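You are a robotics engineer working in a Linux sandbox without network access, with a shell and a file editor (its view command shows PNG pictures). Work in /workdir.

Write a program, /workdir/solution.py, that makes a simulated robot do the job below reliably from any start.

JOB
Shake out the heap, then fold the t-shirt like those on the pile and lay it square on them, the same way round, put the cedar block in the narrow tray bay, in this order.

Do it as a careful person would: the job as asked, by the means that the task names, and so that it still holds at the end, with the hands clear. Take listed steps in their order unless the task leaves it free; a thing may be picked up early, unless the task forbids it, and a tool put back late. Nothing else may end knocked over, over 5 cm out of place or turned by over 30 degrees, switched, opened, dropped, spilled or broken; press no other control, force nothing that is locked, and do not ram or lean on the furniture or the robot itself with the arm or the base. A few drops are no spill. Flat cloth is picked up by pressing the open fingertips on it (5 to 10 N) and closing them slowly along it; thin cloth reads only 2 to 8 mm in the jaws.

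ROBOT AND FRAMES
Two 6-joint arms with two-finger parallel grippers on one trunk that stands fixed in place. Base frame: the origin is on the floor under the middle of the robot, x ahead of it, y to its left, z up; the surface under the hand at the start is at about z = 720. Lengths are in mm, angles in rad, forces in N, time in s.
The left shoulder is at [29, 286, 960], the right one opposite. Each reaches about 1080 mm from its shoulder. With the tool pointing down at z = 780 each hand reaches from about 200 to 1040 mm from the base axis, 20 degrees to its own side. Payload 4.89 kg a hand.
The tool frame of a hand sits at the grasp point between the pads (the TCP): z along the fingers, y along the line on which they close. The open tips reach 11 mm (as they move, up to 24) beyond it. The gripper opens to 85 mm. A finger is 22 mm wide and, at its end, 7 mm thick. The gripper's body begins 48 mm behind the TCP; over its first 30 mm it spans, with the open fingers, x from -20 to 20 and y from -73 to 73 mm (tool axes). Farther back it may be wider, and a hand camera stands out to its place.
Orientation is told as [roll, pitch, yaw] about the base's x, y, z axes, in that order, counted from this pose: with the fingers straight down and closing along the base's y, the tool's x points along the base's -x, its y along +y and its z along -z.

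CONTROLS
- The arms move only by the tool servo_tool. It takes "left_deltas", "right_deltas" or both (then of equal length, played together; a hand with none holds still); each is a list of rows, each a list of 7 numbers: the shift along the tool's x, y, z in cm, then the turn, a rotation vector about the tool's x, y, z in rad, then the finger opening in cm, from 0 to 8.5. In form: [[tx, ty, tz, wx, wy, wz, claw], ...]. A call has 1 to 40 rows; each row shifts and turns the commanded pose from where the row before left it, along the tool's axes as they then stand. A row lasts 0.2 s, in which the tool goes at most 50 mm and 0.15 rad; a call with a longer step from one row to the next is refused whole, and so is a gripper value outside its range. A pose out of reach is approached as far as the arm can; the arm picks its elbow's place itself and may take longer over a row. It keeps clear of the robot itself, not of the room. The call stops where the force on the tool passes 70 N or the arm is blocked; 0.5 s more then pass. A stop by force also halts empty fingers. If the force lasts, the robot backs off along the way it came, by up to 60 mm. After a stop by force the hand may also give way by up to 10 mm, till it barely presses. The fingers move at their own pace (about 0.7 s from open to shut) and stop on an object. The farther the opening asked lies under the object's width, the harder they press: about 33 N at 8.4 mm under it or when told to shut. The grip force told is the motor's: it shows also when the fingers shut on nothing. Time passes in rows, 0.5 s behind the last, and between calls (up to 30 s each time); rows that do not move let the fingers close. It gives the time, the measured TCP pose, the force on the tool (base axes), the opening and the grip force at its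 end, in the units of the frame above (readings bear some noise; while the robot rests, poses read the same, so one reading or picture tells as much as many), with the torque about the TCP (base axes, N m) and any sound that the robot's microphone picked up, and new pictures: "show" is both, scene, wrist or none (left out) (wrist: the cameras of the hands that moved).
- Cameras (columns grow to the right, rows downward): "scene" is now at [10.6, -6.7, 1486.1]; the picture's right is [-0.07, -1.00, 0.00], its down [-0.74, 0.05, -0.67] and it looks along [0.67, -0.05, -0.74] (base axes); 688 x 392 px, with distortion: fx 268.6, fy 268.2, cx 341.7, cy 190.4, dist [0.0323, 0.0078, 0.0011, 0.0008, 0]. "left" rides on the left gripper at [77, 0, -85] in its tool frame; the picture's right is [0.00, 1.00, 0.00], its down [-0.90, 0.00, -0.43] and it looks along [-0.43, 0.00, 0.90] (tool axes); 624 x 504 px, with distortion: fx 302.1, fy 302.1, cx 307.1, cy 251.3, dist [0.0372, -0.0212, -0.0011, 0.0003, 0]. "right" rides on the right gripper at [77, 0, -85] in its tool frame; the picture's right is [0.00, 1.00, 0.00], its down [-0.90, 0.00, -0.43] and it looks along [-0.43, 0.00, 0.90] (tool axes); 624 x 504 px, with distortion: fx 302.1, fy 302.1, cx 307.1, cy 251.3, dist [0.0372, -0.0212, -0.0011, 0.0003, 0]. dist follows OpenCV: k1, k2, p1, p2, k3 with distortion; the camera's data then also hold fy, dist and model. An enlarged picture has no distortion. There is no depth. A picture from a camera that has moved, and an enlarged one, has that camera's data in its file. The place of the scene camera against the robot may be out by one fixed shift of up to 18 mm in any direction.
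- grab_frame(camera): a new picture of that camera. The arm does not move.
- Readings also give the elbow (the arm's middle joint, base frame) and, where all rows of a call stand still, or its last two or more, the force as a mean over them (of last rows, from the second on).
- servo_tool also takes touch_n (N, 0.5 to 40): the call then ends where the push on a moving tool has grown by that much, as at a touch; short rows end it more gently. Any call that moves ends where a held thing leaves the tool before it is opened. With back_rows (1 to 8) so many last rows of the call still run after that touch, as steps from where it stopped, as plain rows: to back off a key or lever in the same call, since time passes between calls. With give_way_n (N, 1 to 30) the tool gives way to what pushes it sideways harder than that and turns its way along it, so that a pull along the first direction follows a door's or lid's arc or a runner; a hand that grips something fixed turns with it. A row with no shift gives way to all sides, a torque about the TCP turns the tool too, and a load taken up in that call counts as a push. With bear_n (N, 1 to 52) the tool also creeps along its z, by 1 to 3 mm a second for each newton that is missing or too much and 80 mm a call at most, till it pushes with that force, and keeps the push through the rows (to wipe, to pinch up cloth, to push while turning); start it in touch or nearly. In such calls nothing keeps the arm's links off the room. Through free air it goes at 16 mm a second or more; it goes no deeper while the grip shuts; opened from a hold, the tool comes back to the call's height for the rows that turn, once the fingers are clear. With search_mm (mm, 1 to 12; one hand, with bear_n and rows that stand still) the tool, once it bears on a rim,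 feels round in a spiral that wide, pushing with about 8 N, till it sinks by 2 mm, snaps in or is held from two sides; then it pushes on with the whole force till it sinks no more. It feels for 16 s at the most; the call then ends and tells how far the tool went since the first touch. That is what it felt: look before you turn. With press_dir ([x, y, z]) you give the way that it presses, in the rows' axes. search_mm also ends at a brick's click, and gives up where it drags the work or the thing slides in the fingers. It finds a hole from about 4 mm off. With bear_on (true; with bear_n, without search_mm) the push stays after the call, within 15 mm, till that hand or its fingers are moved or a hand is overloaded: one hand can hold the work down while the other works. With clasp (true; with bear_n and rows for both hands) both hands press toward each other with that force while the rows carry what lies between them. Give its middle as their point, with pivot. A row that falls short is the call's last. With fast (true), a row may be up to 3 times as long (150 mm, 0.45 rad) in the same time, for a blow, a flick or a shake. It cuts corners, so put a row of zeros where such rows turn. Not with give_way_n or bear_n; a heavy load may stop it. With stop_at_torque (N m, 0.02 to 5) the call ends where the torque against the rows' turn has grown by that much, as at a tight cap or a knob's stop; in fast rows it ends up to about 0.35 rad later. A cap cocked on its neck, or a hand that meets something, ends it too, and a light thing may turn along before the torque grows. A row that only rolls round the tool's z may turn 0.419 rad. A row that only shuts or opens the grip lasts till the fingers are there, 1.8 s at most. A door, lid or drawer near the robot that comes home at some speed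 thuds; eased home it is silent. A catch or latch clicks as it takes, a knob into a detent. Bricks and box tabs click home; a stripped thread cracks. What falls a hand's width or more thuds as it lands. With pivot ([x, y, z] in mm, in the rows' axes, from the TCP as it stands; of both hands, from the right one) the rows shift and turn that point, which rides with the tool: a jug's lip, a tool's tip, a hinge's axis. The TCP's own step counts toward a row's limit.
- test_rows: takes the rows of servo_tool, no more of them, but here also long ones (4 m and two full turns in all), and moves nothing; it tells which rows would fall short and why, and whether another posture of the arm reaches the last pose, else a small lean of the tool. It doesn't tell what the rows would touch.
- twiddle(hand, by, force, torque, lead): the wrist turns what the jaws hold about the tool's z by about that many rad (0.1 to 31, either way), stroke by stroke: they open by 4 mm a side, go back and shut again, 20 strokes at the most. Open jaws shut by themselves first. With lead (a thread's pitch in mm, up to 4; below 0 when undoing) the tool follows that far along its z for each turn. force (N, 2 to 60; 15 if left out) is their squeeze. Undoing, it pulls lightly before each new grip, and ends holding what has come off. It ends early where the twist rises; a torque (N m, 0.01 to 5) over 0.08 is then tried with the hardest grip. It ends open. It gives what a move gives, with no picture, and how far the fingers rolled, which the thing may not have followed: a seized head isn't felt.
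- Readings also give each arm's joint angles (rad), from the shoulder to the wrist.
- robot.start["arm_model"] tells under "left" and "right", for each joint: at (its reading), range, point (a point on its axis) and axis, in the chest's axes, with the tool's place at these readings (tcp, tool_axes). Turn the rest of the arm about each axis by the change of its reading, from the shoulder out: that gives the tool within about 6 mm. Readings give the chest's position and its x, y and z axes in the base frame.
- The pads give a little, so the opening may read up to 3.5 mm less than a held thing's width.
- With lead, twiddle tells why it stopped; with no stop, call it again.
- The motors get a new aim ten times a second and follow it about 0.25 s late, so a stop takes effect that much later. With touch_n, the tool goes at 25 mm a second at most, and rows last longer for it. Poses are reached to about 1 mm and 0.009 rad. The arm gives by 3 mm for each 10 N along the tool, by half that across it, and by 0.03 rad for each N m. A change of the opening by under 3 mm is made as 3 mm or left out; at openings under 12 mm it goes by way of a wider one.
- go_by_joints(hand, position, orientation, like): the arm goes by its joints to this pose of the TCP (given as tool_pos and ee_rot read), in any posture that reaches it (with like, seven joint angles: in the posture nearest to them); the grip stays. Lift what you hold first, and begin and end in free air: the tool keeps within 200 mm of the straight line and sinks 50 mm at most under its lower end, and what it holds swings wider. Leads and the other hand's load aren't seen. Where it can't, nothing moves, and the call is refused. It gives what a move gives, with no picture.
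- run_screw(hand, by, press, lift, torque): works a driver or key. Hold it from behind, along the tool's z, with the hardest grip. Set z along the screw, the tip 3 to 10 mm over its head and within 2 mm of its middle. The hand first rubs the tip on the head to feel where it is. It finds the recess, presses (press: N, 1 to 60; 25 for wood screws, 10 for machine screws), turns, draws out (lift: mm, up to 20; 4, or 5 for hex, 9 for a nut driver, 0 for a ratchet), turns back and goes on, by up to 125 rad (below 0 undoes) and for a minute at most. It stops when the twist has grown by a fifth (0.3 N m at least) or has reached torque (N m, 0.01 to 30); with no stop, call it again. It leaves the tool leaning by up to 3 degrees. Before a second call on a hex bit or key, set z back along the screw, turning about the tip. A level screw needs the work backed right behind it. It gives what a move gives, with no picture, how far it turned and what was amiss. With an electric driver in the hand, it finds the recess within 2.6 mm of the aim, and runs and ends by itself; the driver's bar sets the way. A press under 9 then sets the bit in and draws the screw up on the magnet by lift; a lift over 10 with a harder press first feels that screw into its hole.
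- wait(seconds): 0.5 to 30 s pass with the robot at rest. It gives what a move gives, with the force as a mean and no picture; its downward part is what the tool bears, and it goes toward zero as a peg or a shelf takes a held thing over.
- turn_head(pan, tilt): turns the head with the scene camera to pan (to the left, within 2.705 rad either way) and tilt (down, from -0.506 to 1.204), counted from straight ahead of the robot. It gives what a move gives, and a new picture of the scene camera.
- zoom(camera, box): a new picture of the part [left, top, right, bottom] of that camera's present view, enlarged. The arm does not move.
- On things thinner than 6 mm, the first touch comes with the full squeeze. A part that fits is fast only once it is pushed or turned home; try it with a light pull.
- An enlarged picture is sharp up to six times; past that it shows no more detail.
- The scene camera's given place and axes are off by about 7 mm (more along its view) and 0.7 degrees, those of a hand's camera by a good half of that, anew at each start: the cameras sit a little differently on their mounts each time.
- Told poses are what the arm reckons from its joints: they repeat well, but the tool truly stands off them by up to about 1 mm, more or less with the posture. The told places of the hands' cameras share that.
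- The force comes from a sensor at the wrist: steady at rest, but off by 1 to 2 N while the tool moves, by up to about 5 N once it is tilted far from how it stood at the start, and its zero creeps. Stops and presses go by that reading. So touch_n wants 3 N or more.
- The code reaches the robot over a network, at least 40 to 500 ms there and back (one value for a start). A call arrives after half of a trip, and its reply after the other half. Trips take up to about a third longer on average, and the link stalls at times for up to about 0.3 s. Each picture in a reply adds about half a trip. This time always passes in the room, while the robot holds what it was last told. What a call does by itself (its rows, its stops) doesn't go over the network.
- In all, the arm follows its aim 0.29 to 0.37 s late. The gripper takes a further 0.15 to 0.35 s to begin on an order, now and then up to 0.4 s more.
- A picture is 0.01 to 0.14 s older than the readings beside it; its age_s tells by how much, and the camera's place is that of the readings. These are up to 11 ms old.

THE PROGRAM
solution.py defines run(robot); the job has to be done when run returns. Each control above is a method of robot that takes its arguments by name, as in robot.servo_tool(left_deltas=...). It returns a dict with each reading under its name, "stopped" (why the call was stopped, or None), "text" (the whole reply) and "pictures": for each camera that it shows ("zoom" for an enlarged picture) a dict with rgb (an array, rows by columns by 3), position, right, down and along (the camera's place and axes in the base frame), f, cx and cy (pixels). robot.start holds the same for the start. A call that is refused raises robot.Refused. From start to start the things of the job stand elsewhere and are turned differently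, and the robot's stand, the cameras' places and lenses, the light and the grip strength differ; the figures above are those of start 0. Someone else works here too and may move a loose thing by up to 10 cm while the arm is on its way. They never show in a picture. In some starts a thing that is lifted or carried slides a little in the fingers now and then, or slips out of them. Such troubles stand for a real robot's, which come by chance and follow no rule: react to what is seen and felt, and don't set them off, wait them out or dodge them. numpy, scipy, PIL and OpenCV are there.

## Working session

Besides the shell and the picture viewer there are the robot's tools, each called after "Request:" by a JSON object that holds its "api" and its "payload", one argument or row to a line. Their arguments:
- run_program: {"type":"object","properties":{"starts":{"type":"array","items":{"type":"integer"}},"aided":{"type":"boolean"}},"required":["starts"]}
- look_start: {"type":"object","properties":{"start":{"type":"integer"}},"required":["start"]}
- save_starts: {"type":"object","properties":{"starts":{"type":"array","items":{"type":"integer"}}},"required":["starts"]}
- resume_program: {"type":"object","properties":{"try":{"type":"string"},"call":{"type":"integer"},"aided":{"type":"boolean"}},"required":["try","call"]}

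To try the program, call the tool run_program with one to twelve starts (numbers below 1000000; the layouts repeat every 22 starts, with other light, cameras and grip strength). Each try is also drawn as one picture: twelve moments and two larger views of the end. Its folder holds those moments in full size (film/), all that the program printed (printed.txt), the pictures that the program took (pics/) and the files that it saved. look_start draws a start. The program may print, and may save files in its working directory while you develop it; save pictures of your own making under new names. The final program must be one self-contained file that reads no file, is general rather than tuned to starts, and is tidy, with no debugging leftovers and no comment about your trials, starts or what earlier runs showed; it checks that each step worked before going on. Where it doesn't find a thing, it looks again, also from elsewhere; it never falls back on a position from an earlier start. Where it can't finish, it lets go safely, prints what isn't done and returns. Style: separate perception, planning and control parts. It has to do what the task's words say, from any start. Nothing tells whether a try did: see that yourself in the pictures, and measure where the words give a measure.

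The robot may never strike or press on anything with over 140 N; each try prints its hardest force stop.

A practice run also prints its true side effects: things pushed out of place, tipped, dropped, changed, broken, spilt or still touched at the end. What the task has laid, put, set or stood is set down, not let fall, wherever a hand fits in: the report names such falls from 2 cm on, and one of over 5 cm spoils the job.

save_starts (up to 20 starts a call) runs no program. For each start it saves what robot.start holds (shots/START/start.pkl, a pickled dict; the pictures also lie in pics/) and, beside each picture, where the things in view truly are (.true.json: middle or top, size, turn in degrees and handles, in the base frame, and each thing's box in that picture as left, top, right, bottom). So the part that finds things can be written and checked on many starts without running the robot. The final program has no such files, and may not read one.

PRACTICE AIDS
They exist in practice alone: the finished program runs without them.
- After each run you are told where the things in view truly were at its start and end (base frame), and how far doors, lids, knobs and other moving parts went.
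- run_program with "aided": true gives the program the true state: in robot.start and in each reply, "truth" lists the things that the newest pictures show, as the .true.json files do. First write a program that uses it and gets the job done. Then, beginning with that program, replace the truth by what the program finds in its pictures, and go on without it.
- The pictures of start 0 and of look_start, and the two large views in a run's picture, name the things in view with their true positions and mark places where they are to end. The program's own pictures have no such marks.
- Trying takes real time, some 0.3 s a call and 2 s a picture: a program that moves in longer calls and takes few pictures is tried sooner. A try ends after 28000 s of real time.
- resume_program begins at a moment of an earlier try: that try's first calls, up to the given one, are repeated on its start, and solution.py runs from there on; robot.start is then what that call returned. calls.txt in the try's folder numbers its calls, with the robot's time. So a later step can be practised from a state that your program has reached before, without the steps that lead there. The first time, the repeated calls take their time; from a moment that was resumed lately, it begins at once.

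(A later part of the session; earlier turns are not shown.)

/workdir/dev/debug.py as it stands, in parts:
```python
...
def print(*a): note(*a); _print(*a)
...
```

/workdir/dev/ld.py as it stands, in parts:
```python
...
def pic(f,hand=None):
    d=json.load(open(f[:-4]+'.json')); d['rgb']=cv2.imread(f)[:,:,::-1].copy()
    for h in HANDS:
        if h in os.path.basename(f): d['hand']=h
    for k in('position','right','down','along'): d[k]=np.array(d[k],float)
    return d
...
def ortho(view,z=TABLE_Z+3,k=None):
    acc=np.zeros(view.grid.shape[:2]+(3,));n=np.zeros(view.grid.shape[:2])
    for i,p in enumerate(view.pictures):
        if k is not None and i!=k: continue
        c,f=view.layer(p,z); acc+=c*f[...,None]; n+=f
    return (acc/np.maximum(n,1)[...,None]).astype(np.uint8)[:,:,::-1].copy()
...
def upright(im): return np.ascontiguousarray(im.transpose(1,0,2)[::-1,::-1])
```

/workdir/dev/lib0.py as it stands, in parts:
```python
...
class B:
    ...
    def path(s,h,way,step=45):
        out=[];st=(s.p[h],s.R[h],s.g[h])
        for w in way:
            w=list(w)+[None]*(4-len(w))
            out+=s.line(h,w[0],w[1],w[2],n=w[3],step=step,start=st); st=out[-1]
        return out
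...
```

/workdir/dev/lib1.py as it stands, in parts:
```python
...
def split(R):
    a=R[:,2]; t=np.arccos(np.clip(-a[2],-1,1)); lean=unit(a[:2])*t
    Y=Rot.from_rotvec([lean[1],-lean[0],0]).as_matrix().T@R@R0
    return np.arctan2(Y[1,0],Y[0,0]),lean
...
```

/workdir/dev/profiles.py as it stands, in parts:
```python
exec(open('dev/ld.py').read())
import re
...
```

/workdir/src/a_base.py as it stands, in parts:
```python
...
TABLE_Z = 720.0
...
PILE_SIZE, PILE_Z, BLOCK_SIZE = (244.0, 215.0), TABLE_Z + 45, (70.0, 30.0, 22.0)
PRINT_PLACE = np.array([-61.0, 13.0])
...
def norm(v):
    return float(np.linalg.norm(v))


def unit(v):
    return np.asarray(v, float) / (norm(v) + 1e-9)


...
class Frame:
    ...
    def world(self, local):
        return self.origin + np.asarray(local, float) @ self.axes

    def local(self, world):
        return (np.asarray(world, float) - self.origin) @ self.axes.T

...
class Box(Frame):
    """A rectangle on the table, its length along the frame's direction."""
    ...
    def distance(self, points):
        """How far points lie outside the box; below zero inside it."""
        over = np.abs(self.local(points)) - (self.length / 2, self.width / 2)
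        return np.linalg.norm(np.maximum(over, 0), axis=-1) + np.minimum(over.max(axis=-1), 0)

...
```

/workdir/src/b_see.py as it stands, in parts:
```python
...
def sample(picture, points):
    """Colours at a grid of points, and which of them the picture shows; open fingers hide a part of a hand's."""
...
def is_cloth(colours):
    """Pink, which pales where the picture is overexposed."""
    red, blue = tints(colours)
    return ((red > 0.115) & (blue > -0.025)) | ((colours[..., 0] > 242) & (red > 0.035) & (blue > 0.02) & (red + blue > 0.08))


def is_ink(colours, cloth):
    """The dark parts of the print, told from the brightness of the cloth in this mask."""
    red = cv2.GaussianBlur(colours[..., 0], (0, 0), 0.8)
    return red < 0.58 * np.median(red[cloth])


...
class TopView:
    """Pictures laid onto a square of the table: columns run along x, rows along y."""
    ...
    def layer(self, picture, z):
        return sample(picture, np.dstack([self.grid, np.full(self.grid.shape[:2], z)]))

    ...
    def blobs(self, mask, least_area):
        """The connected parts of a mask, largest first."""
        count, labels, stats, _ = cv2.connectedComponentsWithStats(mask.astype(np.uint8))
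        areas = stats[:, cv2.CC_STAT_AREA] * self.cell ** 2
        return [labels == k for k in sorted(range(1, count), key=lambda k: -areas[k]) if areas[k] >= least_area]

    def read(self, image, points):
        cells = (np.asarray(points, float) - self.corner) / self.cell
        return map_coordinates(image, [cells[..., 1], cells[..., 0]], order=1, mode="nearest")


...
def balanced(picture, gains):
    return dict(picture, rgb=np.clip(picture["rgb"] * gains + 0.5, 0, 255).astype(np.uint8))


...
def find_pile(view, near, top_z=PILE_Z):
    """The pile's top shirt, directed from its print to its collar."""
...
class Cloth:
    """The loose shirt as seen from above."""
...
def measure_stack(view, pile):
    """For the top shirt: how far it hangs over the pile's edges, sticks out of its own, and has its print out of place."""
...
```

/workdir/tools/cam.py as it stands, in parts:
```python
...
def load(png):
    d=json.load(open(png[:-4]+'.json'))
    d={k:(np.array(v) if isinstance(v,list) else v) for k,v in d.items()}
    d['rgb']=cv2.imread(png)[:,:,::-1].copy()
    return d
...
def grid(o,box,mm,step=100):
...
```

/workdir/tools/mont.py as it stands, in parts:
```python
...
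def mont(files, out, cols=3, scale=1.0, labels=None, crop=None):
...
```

```bash
cd /workdir && cat > dev/sheet.py <<'EOF'
# usage: sheet.py RUN_START cols scale [first last] : contact sheet of the right-hand pictures
exec(open('dev/ld.py').read())
d='runs/'+sys.argv[1].replace('_','_start'); lo,hi=(int(sys.argv[4]),int(sys.argv[5])) if len(sys.argv)>4 else (0,9999)
fs=[f for f in sorted(glob.glob(d+'/pics/*_right.png')) if lo<=int(os.path.basename(f)[:3])<=hi]
mont([cv2.imread(f)[:330] for f in fs],'v/l.png',int(sys.argv[2]),float(sys.argv[3]),[os.path.basename(f)[:3] for f in fs])
EOF
python3 dev/sheet.py 020_38 6 0.42 8 400
```

```text
(no output)
```

View /workdir/v/l.png

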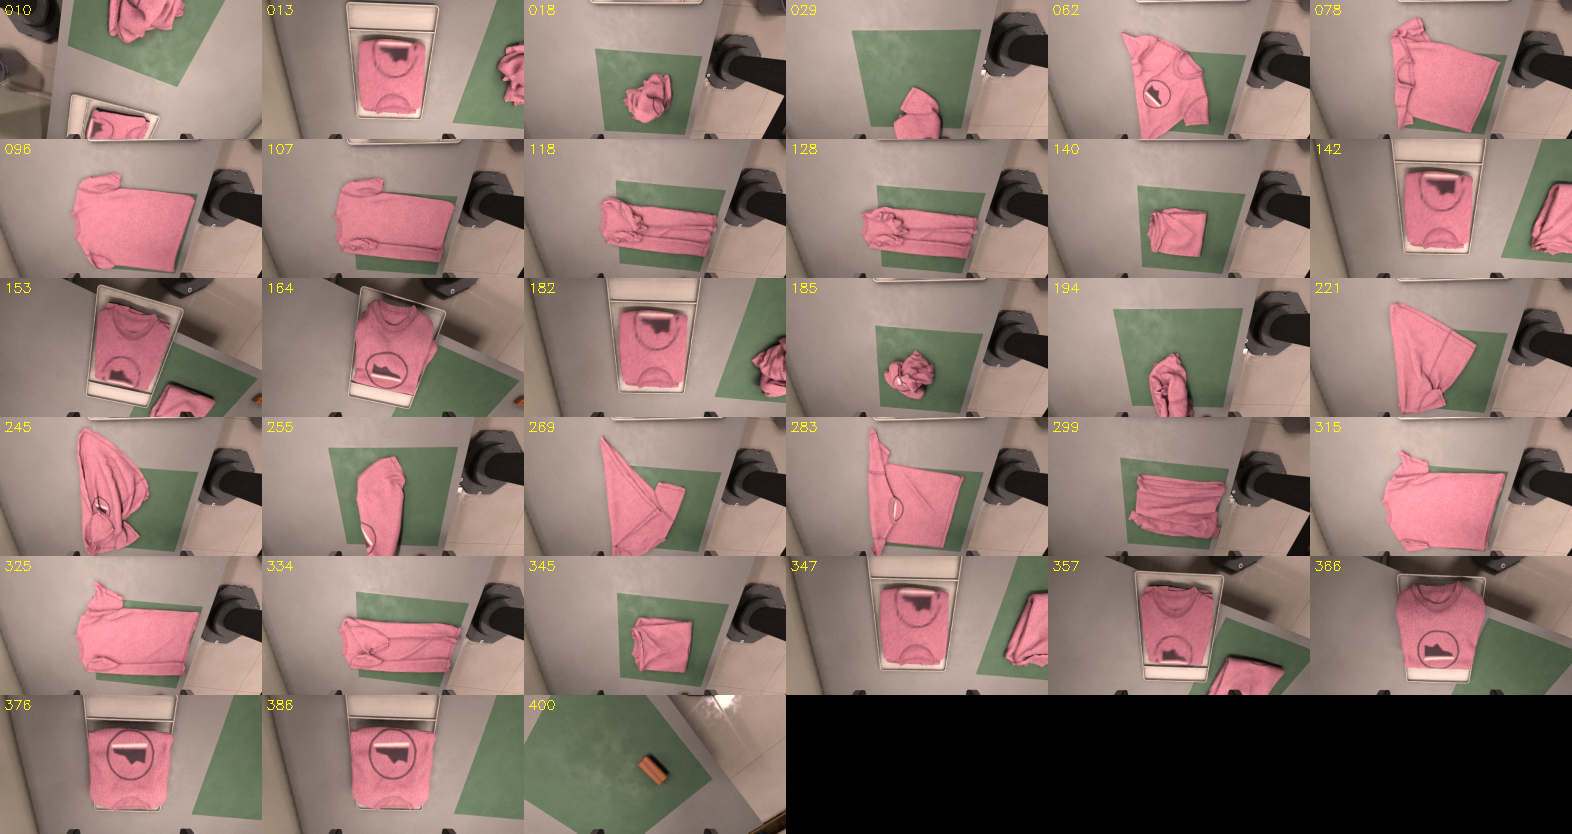

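```bash
cd /workdir && cat > dev/some.py <<'EOF'
# usage: some.py cols scale RUN_START:n,n ... : rectified top views (both hands' pictures at n-2,n where there) from pics/
exec(open('dev/ld.py').read())
ims=[];labs=[]
for a in sys.argv[3:]:
    d,ks=a.split(':'); d='runs/'+d.replace('_','_start')
    for k in ks.split(','):
        p=pic(glob.glob(f'{d}/pics/{int(k):03d}_*.png')[0]); c=p['position']+p['along']*(TABLE_Z-p['position'][2])/p['along'][2]
        v=TopView([p],c[:2],520,2.0); col,free=v.layer(p,TABLE_Z+5); m=is_cloth(col)&free
        b=v.blobs(m,5000); c=min((v.grid[x].mean(0) for x in b),key=lambda q:norm(q-p['position'][:2])) if b else c[:2]
        v=TopView([p],c,300,1.5); ims.append(upright(ortho(v,TABLE_Z+5))); labs.append(a.split(':')[0]+' '+k)
mont(ims,'v/l.png',int(sys.argv[1]),float(sys.argv[2]),labs)
EOF
for s in 46 57 62; do ls runs/020_start$s/pics/*_right.png | xargs -n1 basename | cut -c1-3 | tr '\n' ' '; echo; done; python3 dev/sheet.py 020_57 6 0.42 8 400; cp v/l.png v/a.png;  python3 dev/sheet.py 020_46 6 0.42 8 200; cp v/l.png v/b.png; python3 dev/some.py 4 1.0 020_38:96,107,118,140,315,325,334,345
```

```text
000 003 007 010 013 018 029 063 081 094 105 116 118 129 140 159 162 185 200 211 225 235 250 265 281 297 303 313 324 334 336 346 357 366 379 392 394 403 405 407 414 416 418 427 
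000 003 007 010 013 018 045 062 078 090 107 118 133 149 165 181 191 201 211 222 224 234 244 254 256 258 268 
000 003 007 010 013 018 029 061 079 083 101 120 130 158 168 183 198 214 230 244 260 266 276 286 297 299 309 318 328 342 344 353 
```

View /workdir/v/l.png

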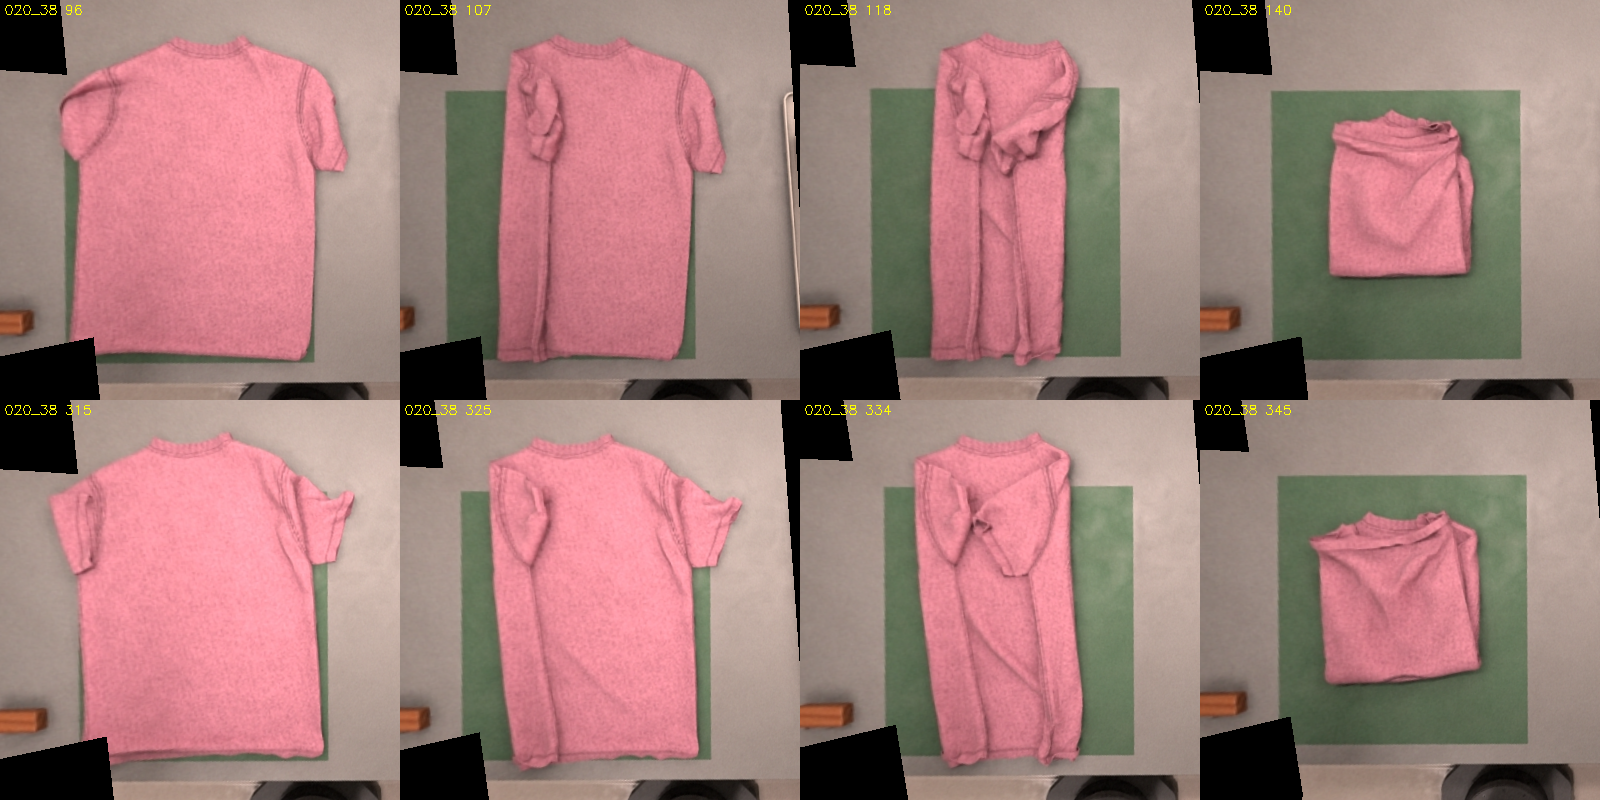

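View /workdir/v/a.png

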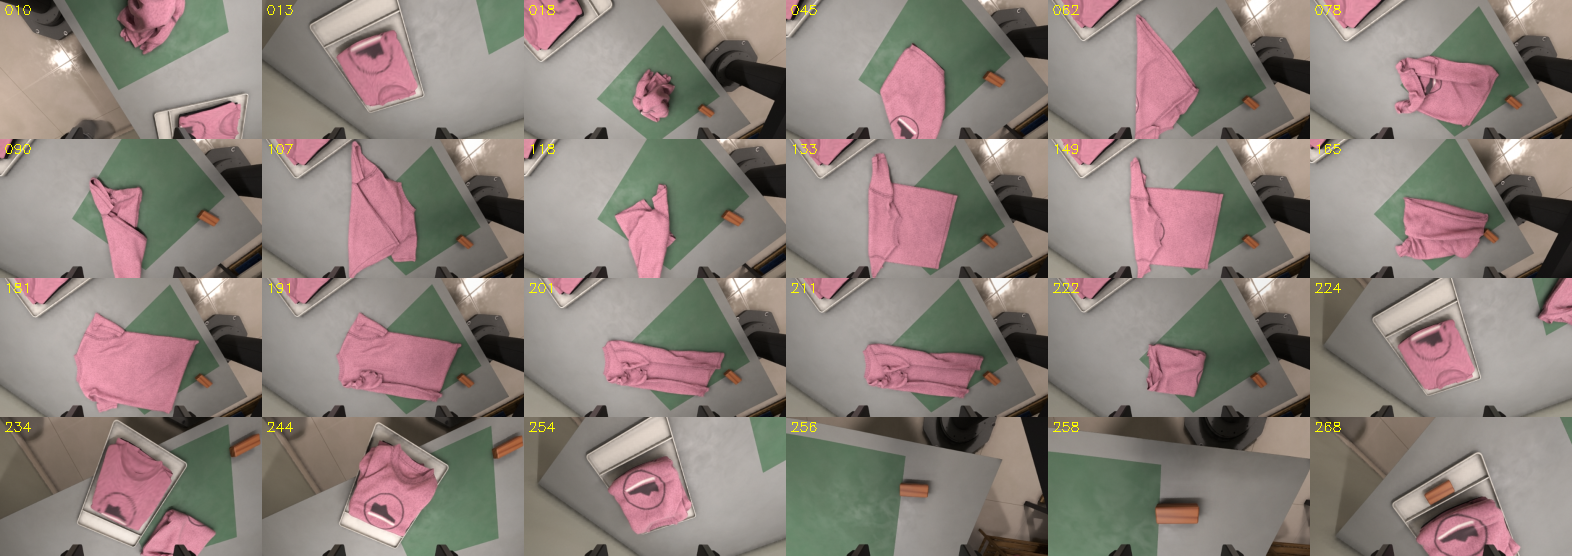

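View /workdir/v/b.png

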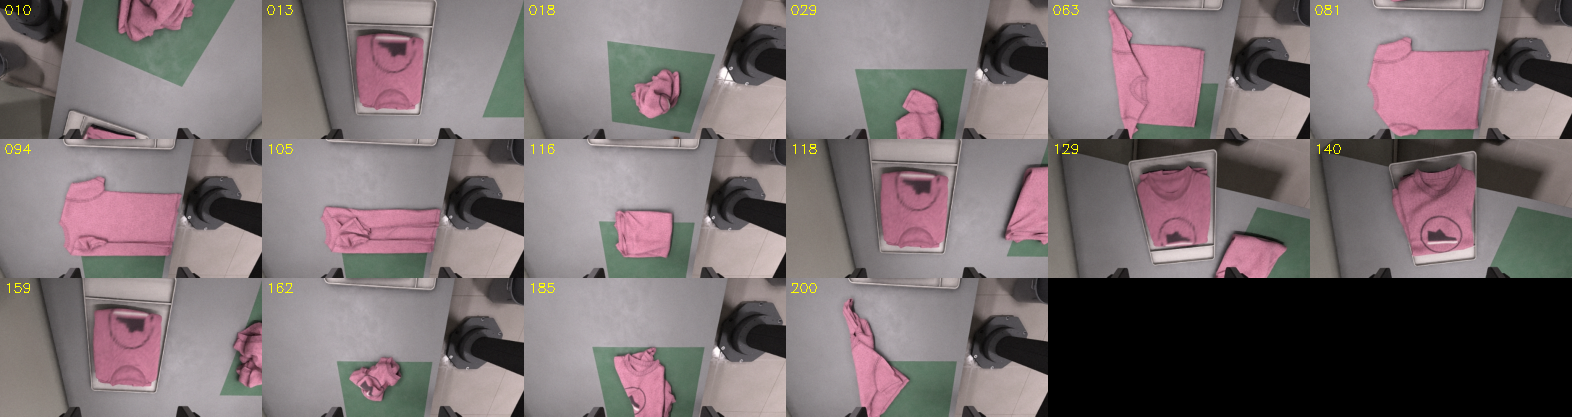

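```bash
cd /workdir && cat dev/mock.py dev/t_layout.py dev/ed.py
```

```text
import sys,pickle,json,time,traceback
exec(''.join(open(f'src/{n}.py').read() for n in('a_base','b_see','c_plan','d_ctrl','e_job')))
class Mock:
    class Refused(Exception): pass
    def __init__(s,n):
        st=pickle.load(open(f'shots/{n}/start.pkl','rb')); T={t['name']:t for c in('scene','left','right') for t in json.load(open(f'shots/{n}/pics/000_{c}.true.json'))['things']}
        s.start=st; v=TopView([st['pictures']['scene']],(600,0),1000,4.0)
        mat=find_mat(v); hp=find_heap_and_pile(v,mat); m=mat.facing(angle_of(hp[1]-mat.origin)+np.pi/2); s.mat=Box(m.origin,m.angle,390,360)
        bay=T['narrow tray bay']; a=np.radians(bay['yaw']+90); s.tray=Box(np.array(bay['top'][:2])+143*heading(a),a,*TRAY_SIZE)
        b=T['cedar block']; s.blk=Box(np.array(b['centre'][:2]),np.radians(b['yaw']),70,30); s.blkz=720
        s.pile=Box(s.tray.world((25,0)),a,244,215); s.cloth=[Box(np.array(T['pink t-shirt']['centre'][:2]),0.3,190,180).corners()]
        s.p={h:np.array(st[h+'_tool_pos'],float) for h in HANDS}; s.R={h:Rotation.from_euler('xyz',st[h+'_ee_rot']).as_matrix()@FINGERS_DOWN for h in HANDS}
        s.g={h:85. for h in HANDS}; s.t=0; s.taut=490; s.scene=dict(st['pictures']['scene']); s.warn={}; s.tag=''; s.carry=None; s.drag=None; s.tray0=s.tray
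        rng=np.random.default_rng(n); s.err={h:rng.normal(0,1,6)*[3,3,3,.006,.006,.006] for h in HANDS}
    def reading(s,stopped=None,pics=None):
        r=dict(time=s.t,stopped=stopped,text='',pictures=pics or {})
        for h in HANDS:
            low=s.p[h][2]+22.5*s.R[h][2,2]-11*abs(s.R[h][2,0])
            r.update({h+'_tool_pos':s.p[h].tolist(),h+'_ee_rot':Rotation.from_matrix(s.R[h]@FINGERS_DOWN).as_euler('xyz').tolist(),h+'_opening':max(s.g[h],4.) if not(s.carry and s.carry[0]==h) else 68.,h+'_finger_force':20,h+'_ft_force':[0,0,max(0,(721.5-low)*3.3)]})
        return r
    def flag(s,k,v): k=s.tag+':'+k; s.warn[k]=max(s.warn.get(k,-1e9),round(float(v),2))
    def servo_tool(s,left_deltas=None,right_deltas=None,fast=False,touch_n=None,**kw):
        D={h:d for h,d in(('left',left_deltas),('right',right_deltas)) if d}; n=len(next(iter(D.values()))); assert 1<=n<=40 and all(len(d)==n for d in D.values())
        for k in range(n):
            for h,d in D.items():
                r=np.array(d[k]); assert norm(r[:3])<=(15 if fast else 5) and norm(r[3:6])<=(.45 if fast else .15) and 0<=r[6]<=8.5,(s.tag,r)
                s.p[h]=s.p[h]+s.R[h]@r[:3]*10; s.R[h]=s.R[h]@Rotation.from_rotvec(r[3:6]).as_matrix(); s.g[h]=r[6]*10
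                if h in GRAB and s.g[h]<66 and norm(s.p[h][:2]-s.blk.origin)<25 and s.p[h][2]<750 and not s.carry: s.carry=(h,s.R[h].T@(at_height(s.blk.origin,s.blkz)-s.p[h]),s.R[h].T@at_height(heading(s.blk.angle),0))
                if h=='right':
                    me=Frame(s.p[h][:2].copy(),angle_of(s.R[h][:2,1]))
                    if s.g[h]<3 and s.p[h][2]<755 and norm(me.origin-s.tray.world(TRAY_HOLD))<12 and not s.drag: s.drag=me
                    if s.drag and s.g[h]>5: s.drag=None
                    if s.drag:
                        s.tray=s.tray.carried(s.drag,me); s.pile=s.pile.carried(s.drag,me); s.drag=me
                        if (v:=table_of(s.mat).distance(s.tray.corners()).max())>40: s.flag('overhang',v)
                        for q in s.cloth+[s.blk.corners()]:
                            if (v:=8-s.tray.distance(outline_points(q,10)).min())>0: s.flag('trayhit',v)
                if s.carry and s.carry[0]==h:
                    if s.g[h]>71: s.carry=None
                    else: q=s.p[h]+s.R[h]@s.carry[1]; s.blk=Box(q[:2],angle_of(s.R[h]@s.carry[2]),70,30); s.blkz=q[2]
            P={h:Pose.from_axes(s.p[h],s.R[h],s.g[h],bearing(h,s.p[h])) for h in HANDS}; s.t+=.2
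            for h in D:
                if (v:=stretch(h,P[h].point,P[h].lean))>813: s.flag(h[0]+' reach',v)
                nrm=wrist_points(h,P[h].point,P[h].lean)[3]
                roll=np.arctan2(-(s.R[h][:,0]@nrm),s.R[h][:,1]@nrm)
                if abs(roll)>2.95: s.flag(h[0]+' roll',abs(roll))
                if (v:=abs(s.R[h][:,2]@nrm))>.93: s.flag(h[0]+' singular',v)
                c,rad=arm_spheres(h,P[h]); L=s.mat.local(c[:,:2])
                if (v:=(720-c[:,2]+rad)[table_of(s.mat).distance(c[:,:2])<20].max(initial=-99))>0: s.flag(h[0]+' table',v)
                if (v:=(TABLE_Y[0]-L[:,1]+rad).max())>-5: s.flag(h[0]+' wall',v)
                if (v:=(L[:,0]+rad-TABLE_X[1]).max())>-15: s.flag(h[0]+' backwall',v)
                if (v:=np.minimum(L[:,0]+rad-215,c[:,2]+rad-1478).max())>-3 and (v:=5-shelf_gap(h,P[h].point,P[h].lean,s.mat))>0: s.flag(h[0]+' shelf',v)
                tip=s.p[h]+22*s.R[h][:,2]
                if tip[2]<745 and s.blk.distance(tip[:2])<22 and h not in GRAB: s.flag(h[0]+' block',22-s.blk.distance(tip[:2]))
                if tip[2]<740 and s.tray.distance(tip[:2])<22 and h not in GRAB and s.tag!='slide_tray': s.flag(h[0]+' tray',22-s.tray.distance(tip[:2]))
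            if (v:=clearance(P))<0: s.flag('arms',-v)
            if touch_n and len(D)==2 and norm(s.p['left']-s.p['right'])>s.taut: return s.reading('touch')
            if touch_n and s.carry and s.blkz<(724.5 if s.tray.distance(s.blk.origin)<0 else 720.5): return s.reading('touch')
        s.t+=.8; return s.reading()
    def render(s,c,true):
        im=np.full(c['rgb'].shape,150,np.uint8)
        def poly(xy,z,col,t=0):
            q=outline_points(np.asarray(xy),10); q=np.c_[q,np.full(len(q),z)]; q=q[(q-true['position'])@true['along']>30]
            if len(q)<3: return
            u=(np.clip(project(true,q),-3000,3000)*16).astype(np.int32)
            cv2.polylines(im,[u],True,col,t,cv2.LINE_AA,4) if t else cv2.fillPoly(im,[u],col,cv2.LINE_AA,4)
        poly(s.mat.corners(),720,(85,120,100)); poly(s.tray.corners(-2),736,(230,230,230),2); poly(s.tray.world(rectangle((-173,-114),(-120,120))),736,(230,230,230),2)
        poly(s.pile.corners(),757,(200,120,140)); poly(s.pile.world(rectangle((-100,-60),(-35,35))),757,(60,60,60))
        for z in np.arange(0,23,2): poly(s.blk.corners(),s.blkz+z,(150,90,60))
        for p in s.cloth: poly(p,723,(200,120,140))
        return dict(c,rgb=im)
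    def grab_frame(s,camera):
        if camera=='scene': return s.reading(pics={'scene':s.render(s.scene,s.scene)})
        R=s.R[camera]; c=dict(s.start['pictures'][camera],position=s.p[camera]+R@[77,0,-85],right=R@[0,1,0],down=R@unit([-.9,0,-.43]),along=R@unit([-.43,0,.9]))
        return s.reading(pics={camera:s.render(c,remounted(c,s.err[camera]))})
    def turn_head(s,pan,tilt): return s.grab_frame('scene')
    def zoom(s,camera,box): return s.reading(pics={'zoom':s.scene})
    def wait(s,seconds): s.t+=seconds; return s.reading()
GRAB=set()
def hook(cls,name,before=None,after=None):
    if not hasattr(cls,name): return
    f=getattr(cls,name)
    def g(self,*a,**k):
        old=M.tag; M.tag=name; SEQ.append(name[:9]); before and before(self,*a,**k); r=f(self,*a,**k); after and after(self,*a,**k); M.tag=old; return r
    setattr(cls,name,g)
def setc(*p): M.cloth=[x for x in p if x is not None]
exec(open('dev/mockhooks.py').read())
for n in map(int,sys.argv[1:]):
    M=Mock(n); SEQ=[]; GRAB.clear(); t0=time.time()
    try: run(M)
    except Exception: print(traceback.format_exc()[-250:])
    print(n,'t=%.0f cpu=%.0f'%(M.t,time.time()-t0),'last',SEQ[-1:],len(SEQ),M.warn,'blk',M.tray.local(M.blk.origin).round(),'tray',(M.tray.origin-M.tray0.origin).round(),flush=True)
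exec(open('dev/ld.py').read())
def layout(n):
    st=pickle.load(open(f'shots/{n}/start.pkl','rb')); T=truth(n)
    v=TopView([st['pictures']['scene']],(600,0),1000,4.0)
    mat=find_mat(v); hp=find_heap_and_pile(v,mat); m=mat.facing(angle_of(hp[1]-mat.origin)+np.pi/2); mat=Box(m.origin,m.angle,390,360)
    bay=T['narrow tray bay']; a=np.radians(bay['yaw']+90); tray=Box(np.array(bay['top'][:2])+143*heading(a),a,*TRAY_SIZE)
    b=T['cedar block']; blk=Box(np.array(b['centre'][:2]),np.radians(b['yaw']),70,30)
    return st,mat,tray,blk,T
if __name__=='__main__':
    st,mat,tray,blk,T=layout(21); print(mat,tray,blk,T['pink t-shirt']['centre'])
    w=choose_work_frame(mat,tray,blk); print(w)
    v=TopView([st['pictures']['scene']],(500,100),900,2.0); im=ortho(v)
    poly(im,v,table_of(mat).corners(),(0,255,255)); poly(im,v,w.world(SHIRT),(255,255,255)); poly(im,v,tray.corners(),(0,255,0)); poly(im,v,blk.corners(),(0,0,255))
    for h in HANDS:
        for R in (20,880): poly(im,v,SHOULDER[h][:2]+R*np.array([heading(a) for a in np.arange(0,6.28,.05)]),(255,128,0))
    cv2.imwrite('v/l.png',upright(im))
def edit(f,*pairs):
    s=open(f).read()
    for a,b in pairs:
        assert s.count(a)==1,(f,a,s.count(a))
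        s=s.replace(a,b)
    open(f,'w').write(s)
def swap(f,start,end,new):
    s=open(f).read(); assert s.count(start)==1,(start,s.count(start)); i=s.index(start); j=s.index(end,i+1) if end else len(s)
    open(f,'w').write(s[:i]+new+s[j:])
```

```bash
cd /workdir && cat > dev/t_crease.py <<'EOF'
exec(open('dev/ld.py').read())
items=[]
for f in sorted(glob.glob('runs/01[489]_start*/stack*.pkl')):
    r=pickle.load(open(f,'rb'))
    for p in r['pics']: p['rgb']=cv2.imdecode(p['rgb'],1)[:,:,::-1].copy()
    items.append((f[5:8]+'_'+f.split('start')[1].split('/')[0]+':'+f[-5],r['pics'][0],Box(**r['pile'])))
def grey(p):
    c=p['rgb'].reshape(-1,3).astype(float); ok=(c.max(1)<250)&(c.min(1)>60)&((c.max(1)-c.min(1))/c.max(1)<0.25)
    return balanced(p,np.median(c[ok][:,:1]/c[ok],axis=0))
for s,ks in {38:(153,164,357,366),46:(129,140,357,366),57:(234,244),62:(309,318)}.items():
    for a,b in zip(ks[::2],ks[1::2]):
        pa,pb=(grey(pic(f'runs/020_start{s}/pics/{k:03d}_right.png')) for k in (a,b))
        c=pa['position'][:2]+0.2*440*unit(pa['along'][:2]); pile=find_pile(TopView([pa],c,340,1.0),c)
        if pile: items.append((f'020_{s}:{b}',pb,pile))
        else: print('no pile',s,a)
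pickle.dump([(n,p,b.__dict__) for n,p,b in items],open('/tmp/stacks.pkl','wb')); print(len(items))
EOF
python3 dev/t_crease.py; ls runs/014_start0
```

```text
30
calls.txt
film
film.png
log.txt
look01.pkl
look02.pkl
look03.pkl
look04.pkl
look05.pkl
look06.pkl
look07.pkl
look08.pkl
look09.pkl
look10.pkl
moves.txt
pics
place.pkl
printed.txt
solution.py
top01.pkl
top02.pkl
top03.pkl/workdir/dev/t_crease.py:8: RuntimeWarning: invalid value encountered in divide
  c=p['rgb'].reshape(-1,3).astype(float); ok=(c.max(1)<250)&(c.min(1)>60)&((c.max(1)-c.min(1))/c.max(1)<0.25)
```

```bash
cd /workdir && cat > dev/t_crease2.py <<'EOF'
exec(open('dev/ld.py').read())
res=[]
for n,p,b in pickle.load(open('/tmp/stacks.pkl','rb')):
    pile=Box(**b); view=TopView([p],pile.origin,200,1.0); frame=Box(pile.origin,pile.angle,*PILE_SIZE)
    col=view.layer(p,PILE_Z+15)[0]
    cloth=is_cloth(col)&(frame.distance(view.grid)<90)
    parts=view.blobs(cv2.morphologyEx(binary_fill_holes(cloth).astype(np.uint8),cv2.MORPH_OPEN,np.ones((9,9))),25000)
    top=Cloth(view,parts[0],False); L=frame.local(view.grid)
    light=cv2.GaussianBlur(np.log(col[...,1].astype(np.float32)+5),(0,0),2.0)
    groove=cv2.morphologyEx(light,cv2.MORPH_BLACKHAT,cv2.getStructuringElement(cv2.MORPH_ELLIPSE,(21,21)))
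    ink=is_ink(col,top.mask)&(top.gaps<-25)&(L[...,0]<40)
    marks=view.blobs(cv2.morphologyEx(ink.astype(np.uint8),cv2.MORPH_OPEN,np.ones((9,9))),500)
    mc=frame.local(view.grid[marks[0]].mean(0)) if marks else PRINT_PLACE
    cc=mc+(3,-10)
    zone=(top.gaps<-9)&(np.linalg.norm(L-cc,axis=-1)>86)&(L[...,0]>cc[0])&~((L[...,0]>cc[0]+115)&(np.abs(L[...,1]-cc[1])<80))
    sc=np.maximum(groove-0.05,0)[zone].sum()
    E=frame.local(top.outline); lo,hi=E.min(0),E.max(0)
    g=np.arange(-170,170,1.0); U,V=np.meshgrid(-g,-g,indexing='ij'); W=pile.world(np.dstack([U,V]))
    im=sample(p,np.dstack([W,np.full(U.shape,780.)]))[0][:,:,::-1].copy()
    z=view.read(zone.astype(np.float32),W)>0.5; gr=view.read(groove,W)
    im[z&(gr>0.08)]=(255,0,0); cv2.drawContours(im,cv2.findContours(z.astype(np.uint8),cv2.RETR_LIST,cv2.CHAIN_APPROX_NONE)[0],-1,(0,255,255),1)
    res.append((sc,n,im)); print(n.ljust(12),'crease %.0f'%sc,'size',(hi-lo).round(),'lo',(lo+np.divide(PILE_SIZE,2)).round(),'hi',(hi-np.divide(PILE_SIZE,2)).round(),np.round(measure_stack(view,pile)),'mark',mc.round())
res.sort(key=lambda r:-r[0])
mont([r[2] for r in res],'v/l.png',6,0.78,['%s %.0f'%(r[1],r[0]) for r in res])
EOF
python3 dev/t_crease2.py
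```

```text
018_24:1     crease 142 size [254. 207.] lo [-16.   3.] hi [-5. -4.] [18.  8. 12.] mark [-75.  26.]
018_25:1     crease 97 size [256. 226.] lo [-3. -9.] hi [9. 3.] [10.  5.  5.] mark [-62.  18.]
018_26:1     crease 49 size [248. 248.] lo [-10. -14.] hi [-7. 19.] [20. 15. 11.] mark [-76.  19.]
018_26:2     crease 27 size [243. 216.] lo [-5. -4.] hi [-6. -2.] [ 7.  6. 14.] mark [-80.  15.]
018_27:1     crease 14 size [249. 231.] lo [-1. -4.] hi [ 4. 12.] [13.  8.  8.] mark [-67.  21.]
018_28:1     crease 16 size [248. 236.] lo [-13.  -8.] hi [-9. 13.] [14. 12. 18.] mark [-84.  13.]
018_29:1     crease 44 size [247. 219.] lo [-11.   4.] hi [-8.  8.] [12. 10. 25.] mark [-90.  19.]
018_31:1     crease 21 size [247. 212.] lo [-9. -1.] hi [-5. -4.] [10.  9. 10.] mark [-70.  23.]
018_32:1     crease 42 size [246. 221.] lo [-8. -0.] hi [-6.  6.] [10. 10.  9.] mark [-75.  19.]
018_34:1     crease 4 size [252. 227.] lo [-5. -7.] hi [3. 4.] [8. 7. 6.] mark [-66.   6.]
018_42:1     crease 39 size [252. 225.] lo [-11.  -3.] hi [-3.  6.] [13.  8. 15.] mark [-79.  28.]
019_33:1     crease 21 size [259. 222.] lo [-24.   2.] hi [-9.  9.] [26.  6. 21.] mark [-87.  19.]
019_33:2     crease 9 size [254. 211.] lo [-17.  10.] hi [-6.  6.] [19.  4. 21.] mark [-87.  11.]
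019_35:1     crease 20 size [239. 217.] lo [-3. -3.] hi [-8. -2.] [ 5.  5. 16.] mark [-70.  28.]
019_36:1     crease 45 size [253. 221.] lo [-14.  -1.] hi [-4.  5.] [16. 10.  9.] mark [-68.  23.]
019_37:1     crease 66 size [249. 218.] lo [-18.  -4.] hi [-13.  -0.] [20.  8.  9.] mark [-74.  21.]
019_40:1     crease 348 size [261. 234.] lo [-6. -6.] hi [11. 14.] [14. 13.  3.] mark [-62.  16.]
019_41:1     crease 2 size [256. 224.] lo [-14.  -1.] hi [-2.  8.] [16.  8.  7.] mark [-73.  19.]
019_45:1     crease 15 size [250. 215.] lo [-14.  -0.] hi [-8. -0.] [15.  7. 10.] mark [-75.  13.]
019_47:1     crease 13 size [246. 223.] lo [-2.  0.] hi [0. 8.] [ 9.  7. 10.] mark [-64.  24.]
019_49:1     crease 15 size [249. 224.] lo [-11.   2.] hi [-6. 10.] [12. 10. 11.] mark [-76.   9.]
019_51:1     crease 16 size [252. 237.] lo [ -2. -11.] hi [ 6. 10.] [12. 12.  1.] mark [-65.  14.]
019_52:1     crease 66 size [264. 235.] lo [ -7. -11.] hi [13.  9.] [13.  7. 11.] mark [-55.   8.]
019_56:1     crease 17 size [251. 220.] lo [-9.  3.] hi [-2.  8.] [11. 10.  7.] mark [-72.  18.]
020_38:164   crease 57 size [255. 237.] lo [  8. -17.] hi [18.  5.] [18. 18. 12.] mark [-53.  14.]
020_38:366   crease 16 size [254. 248.] lo [  4. -19.] hi [14. 14.] [20.  8.  9.] mark [-56.   8.]
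020_46:140   crease 189 size [250. 235.] lo [-6. -5.] hi [ 0. 15.] [16. 13.  3.] mark [-66.  11.]
020_46:366   crease 17 size [202. 246.] lo [-90. -76.] hi [-132.  -45.] [ 90. -69.   8.] mark [-114.  -53.]
020_57:244   crease 227 size [240. 228.] lo [ 2. -6.] hi [-2.  7.] [ 7. 11.  6.] mark [-63.   6.]
020_62:318   crease 6 size [237. 213.] lo [ 9. -6.] hi [ 3. -8.] [ 7.  7. 14.] mark [-51.  10.]
```

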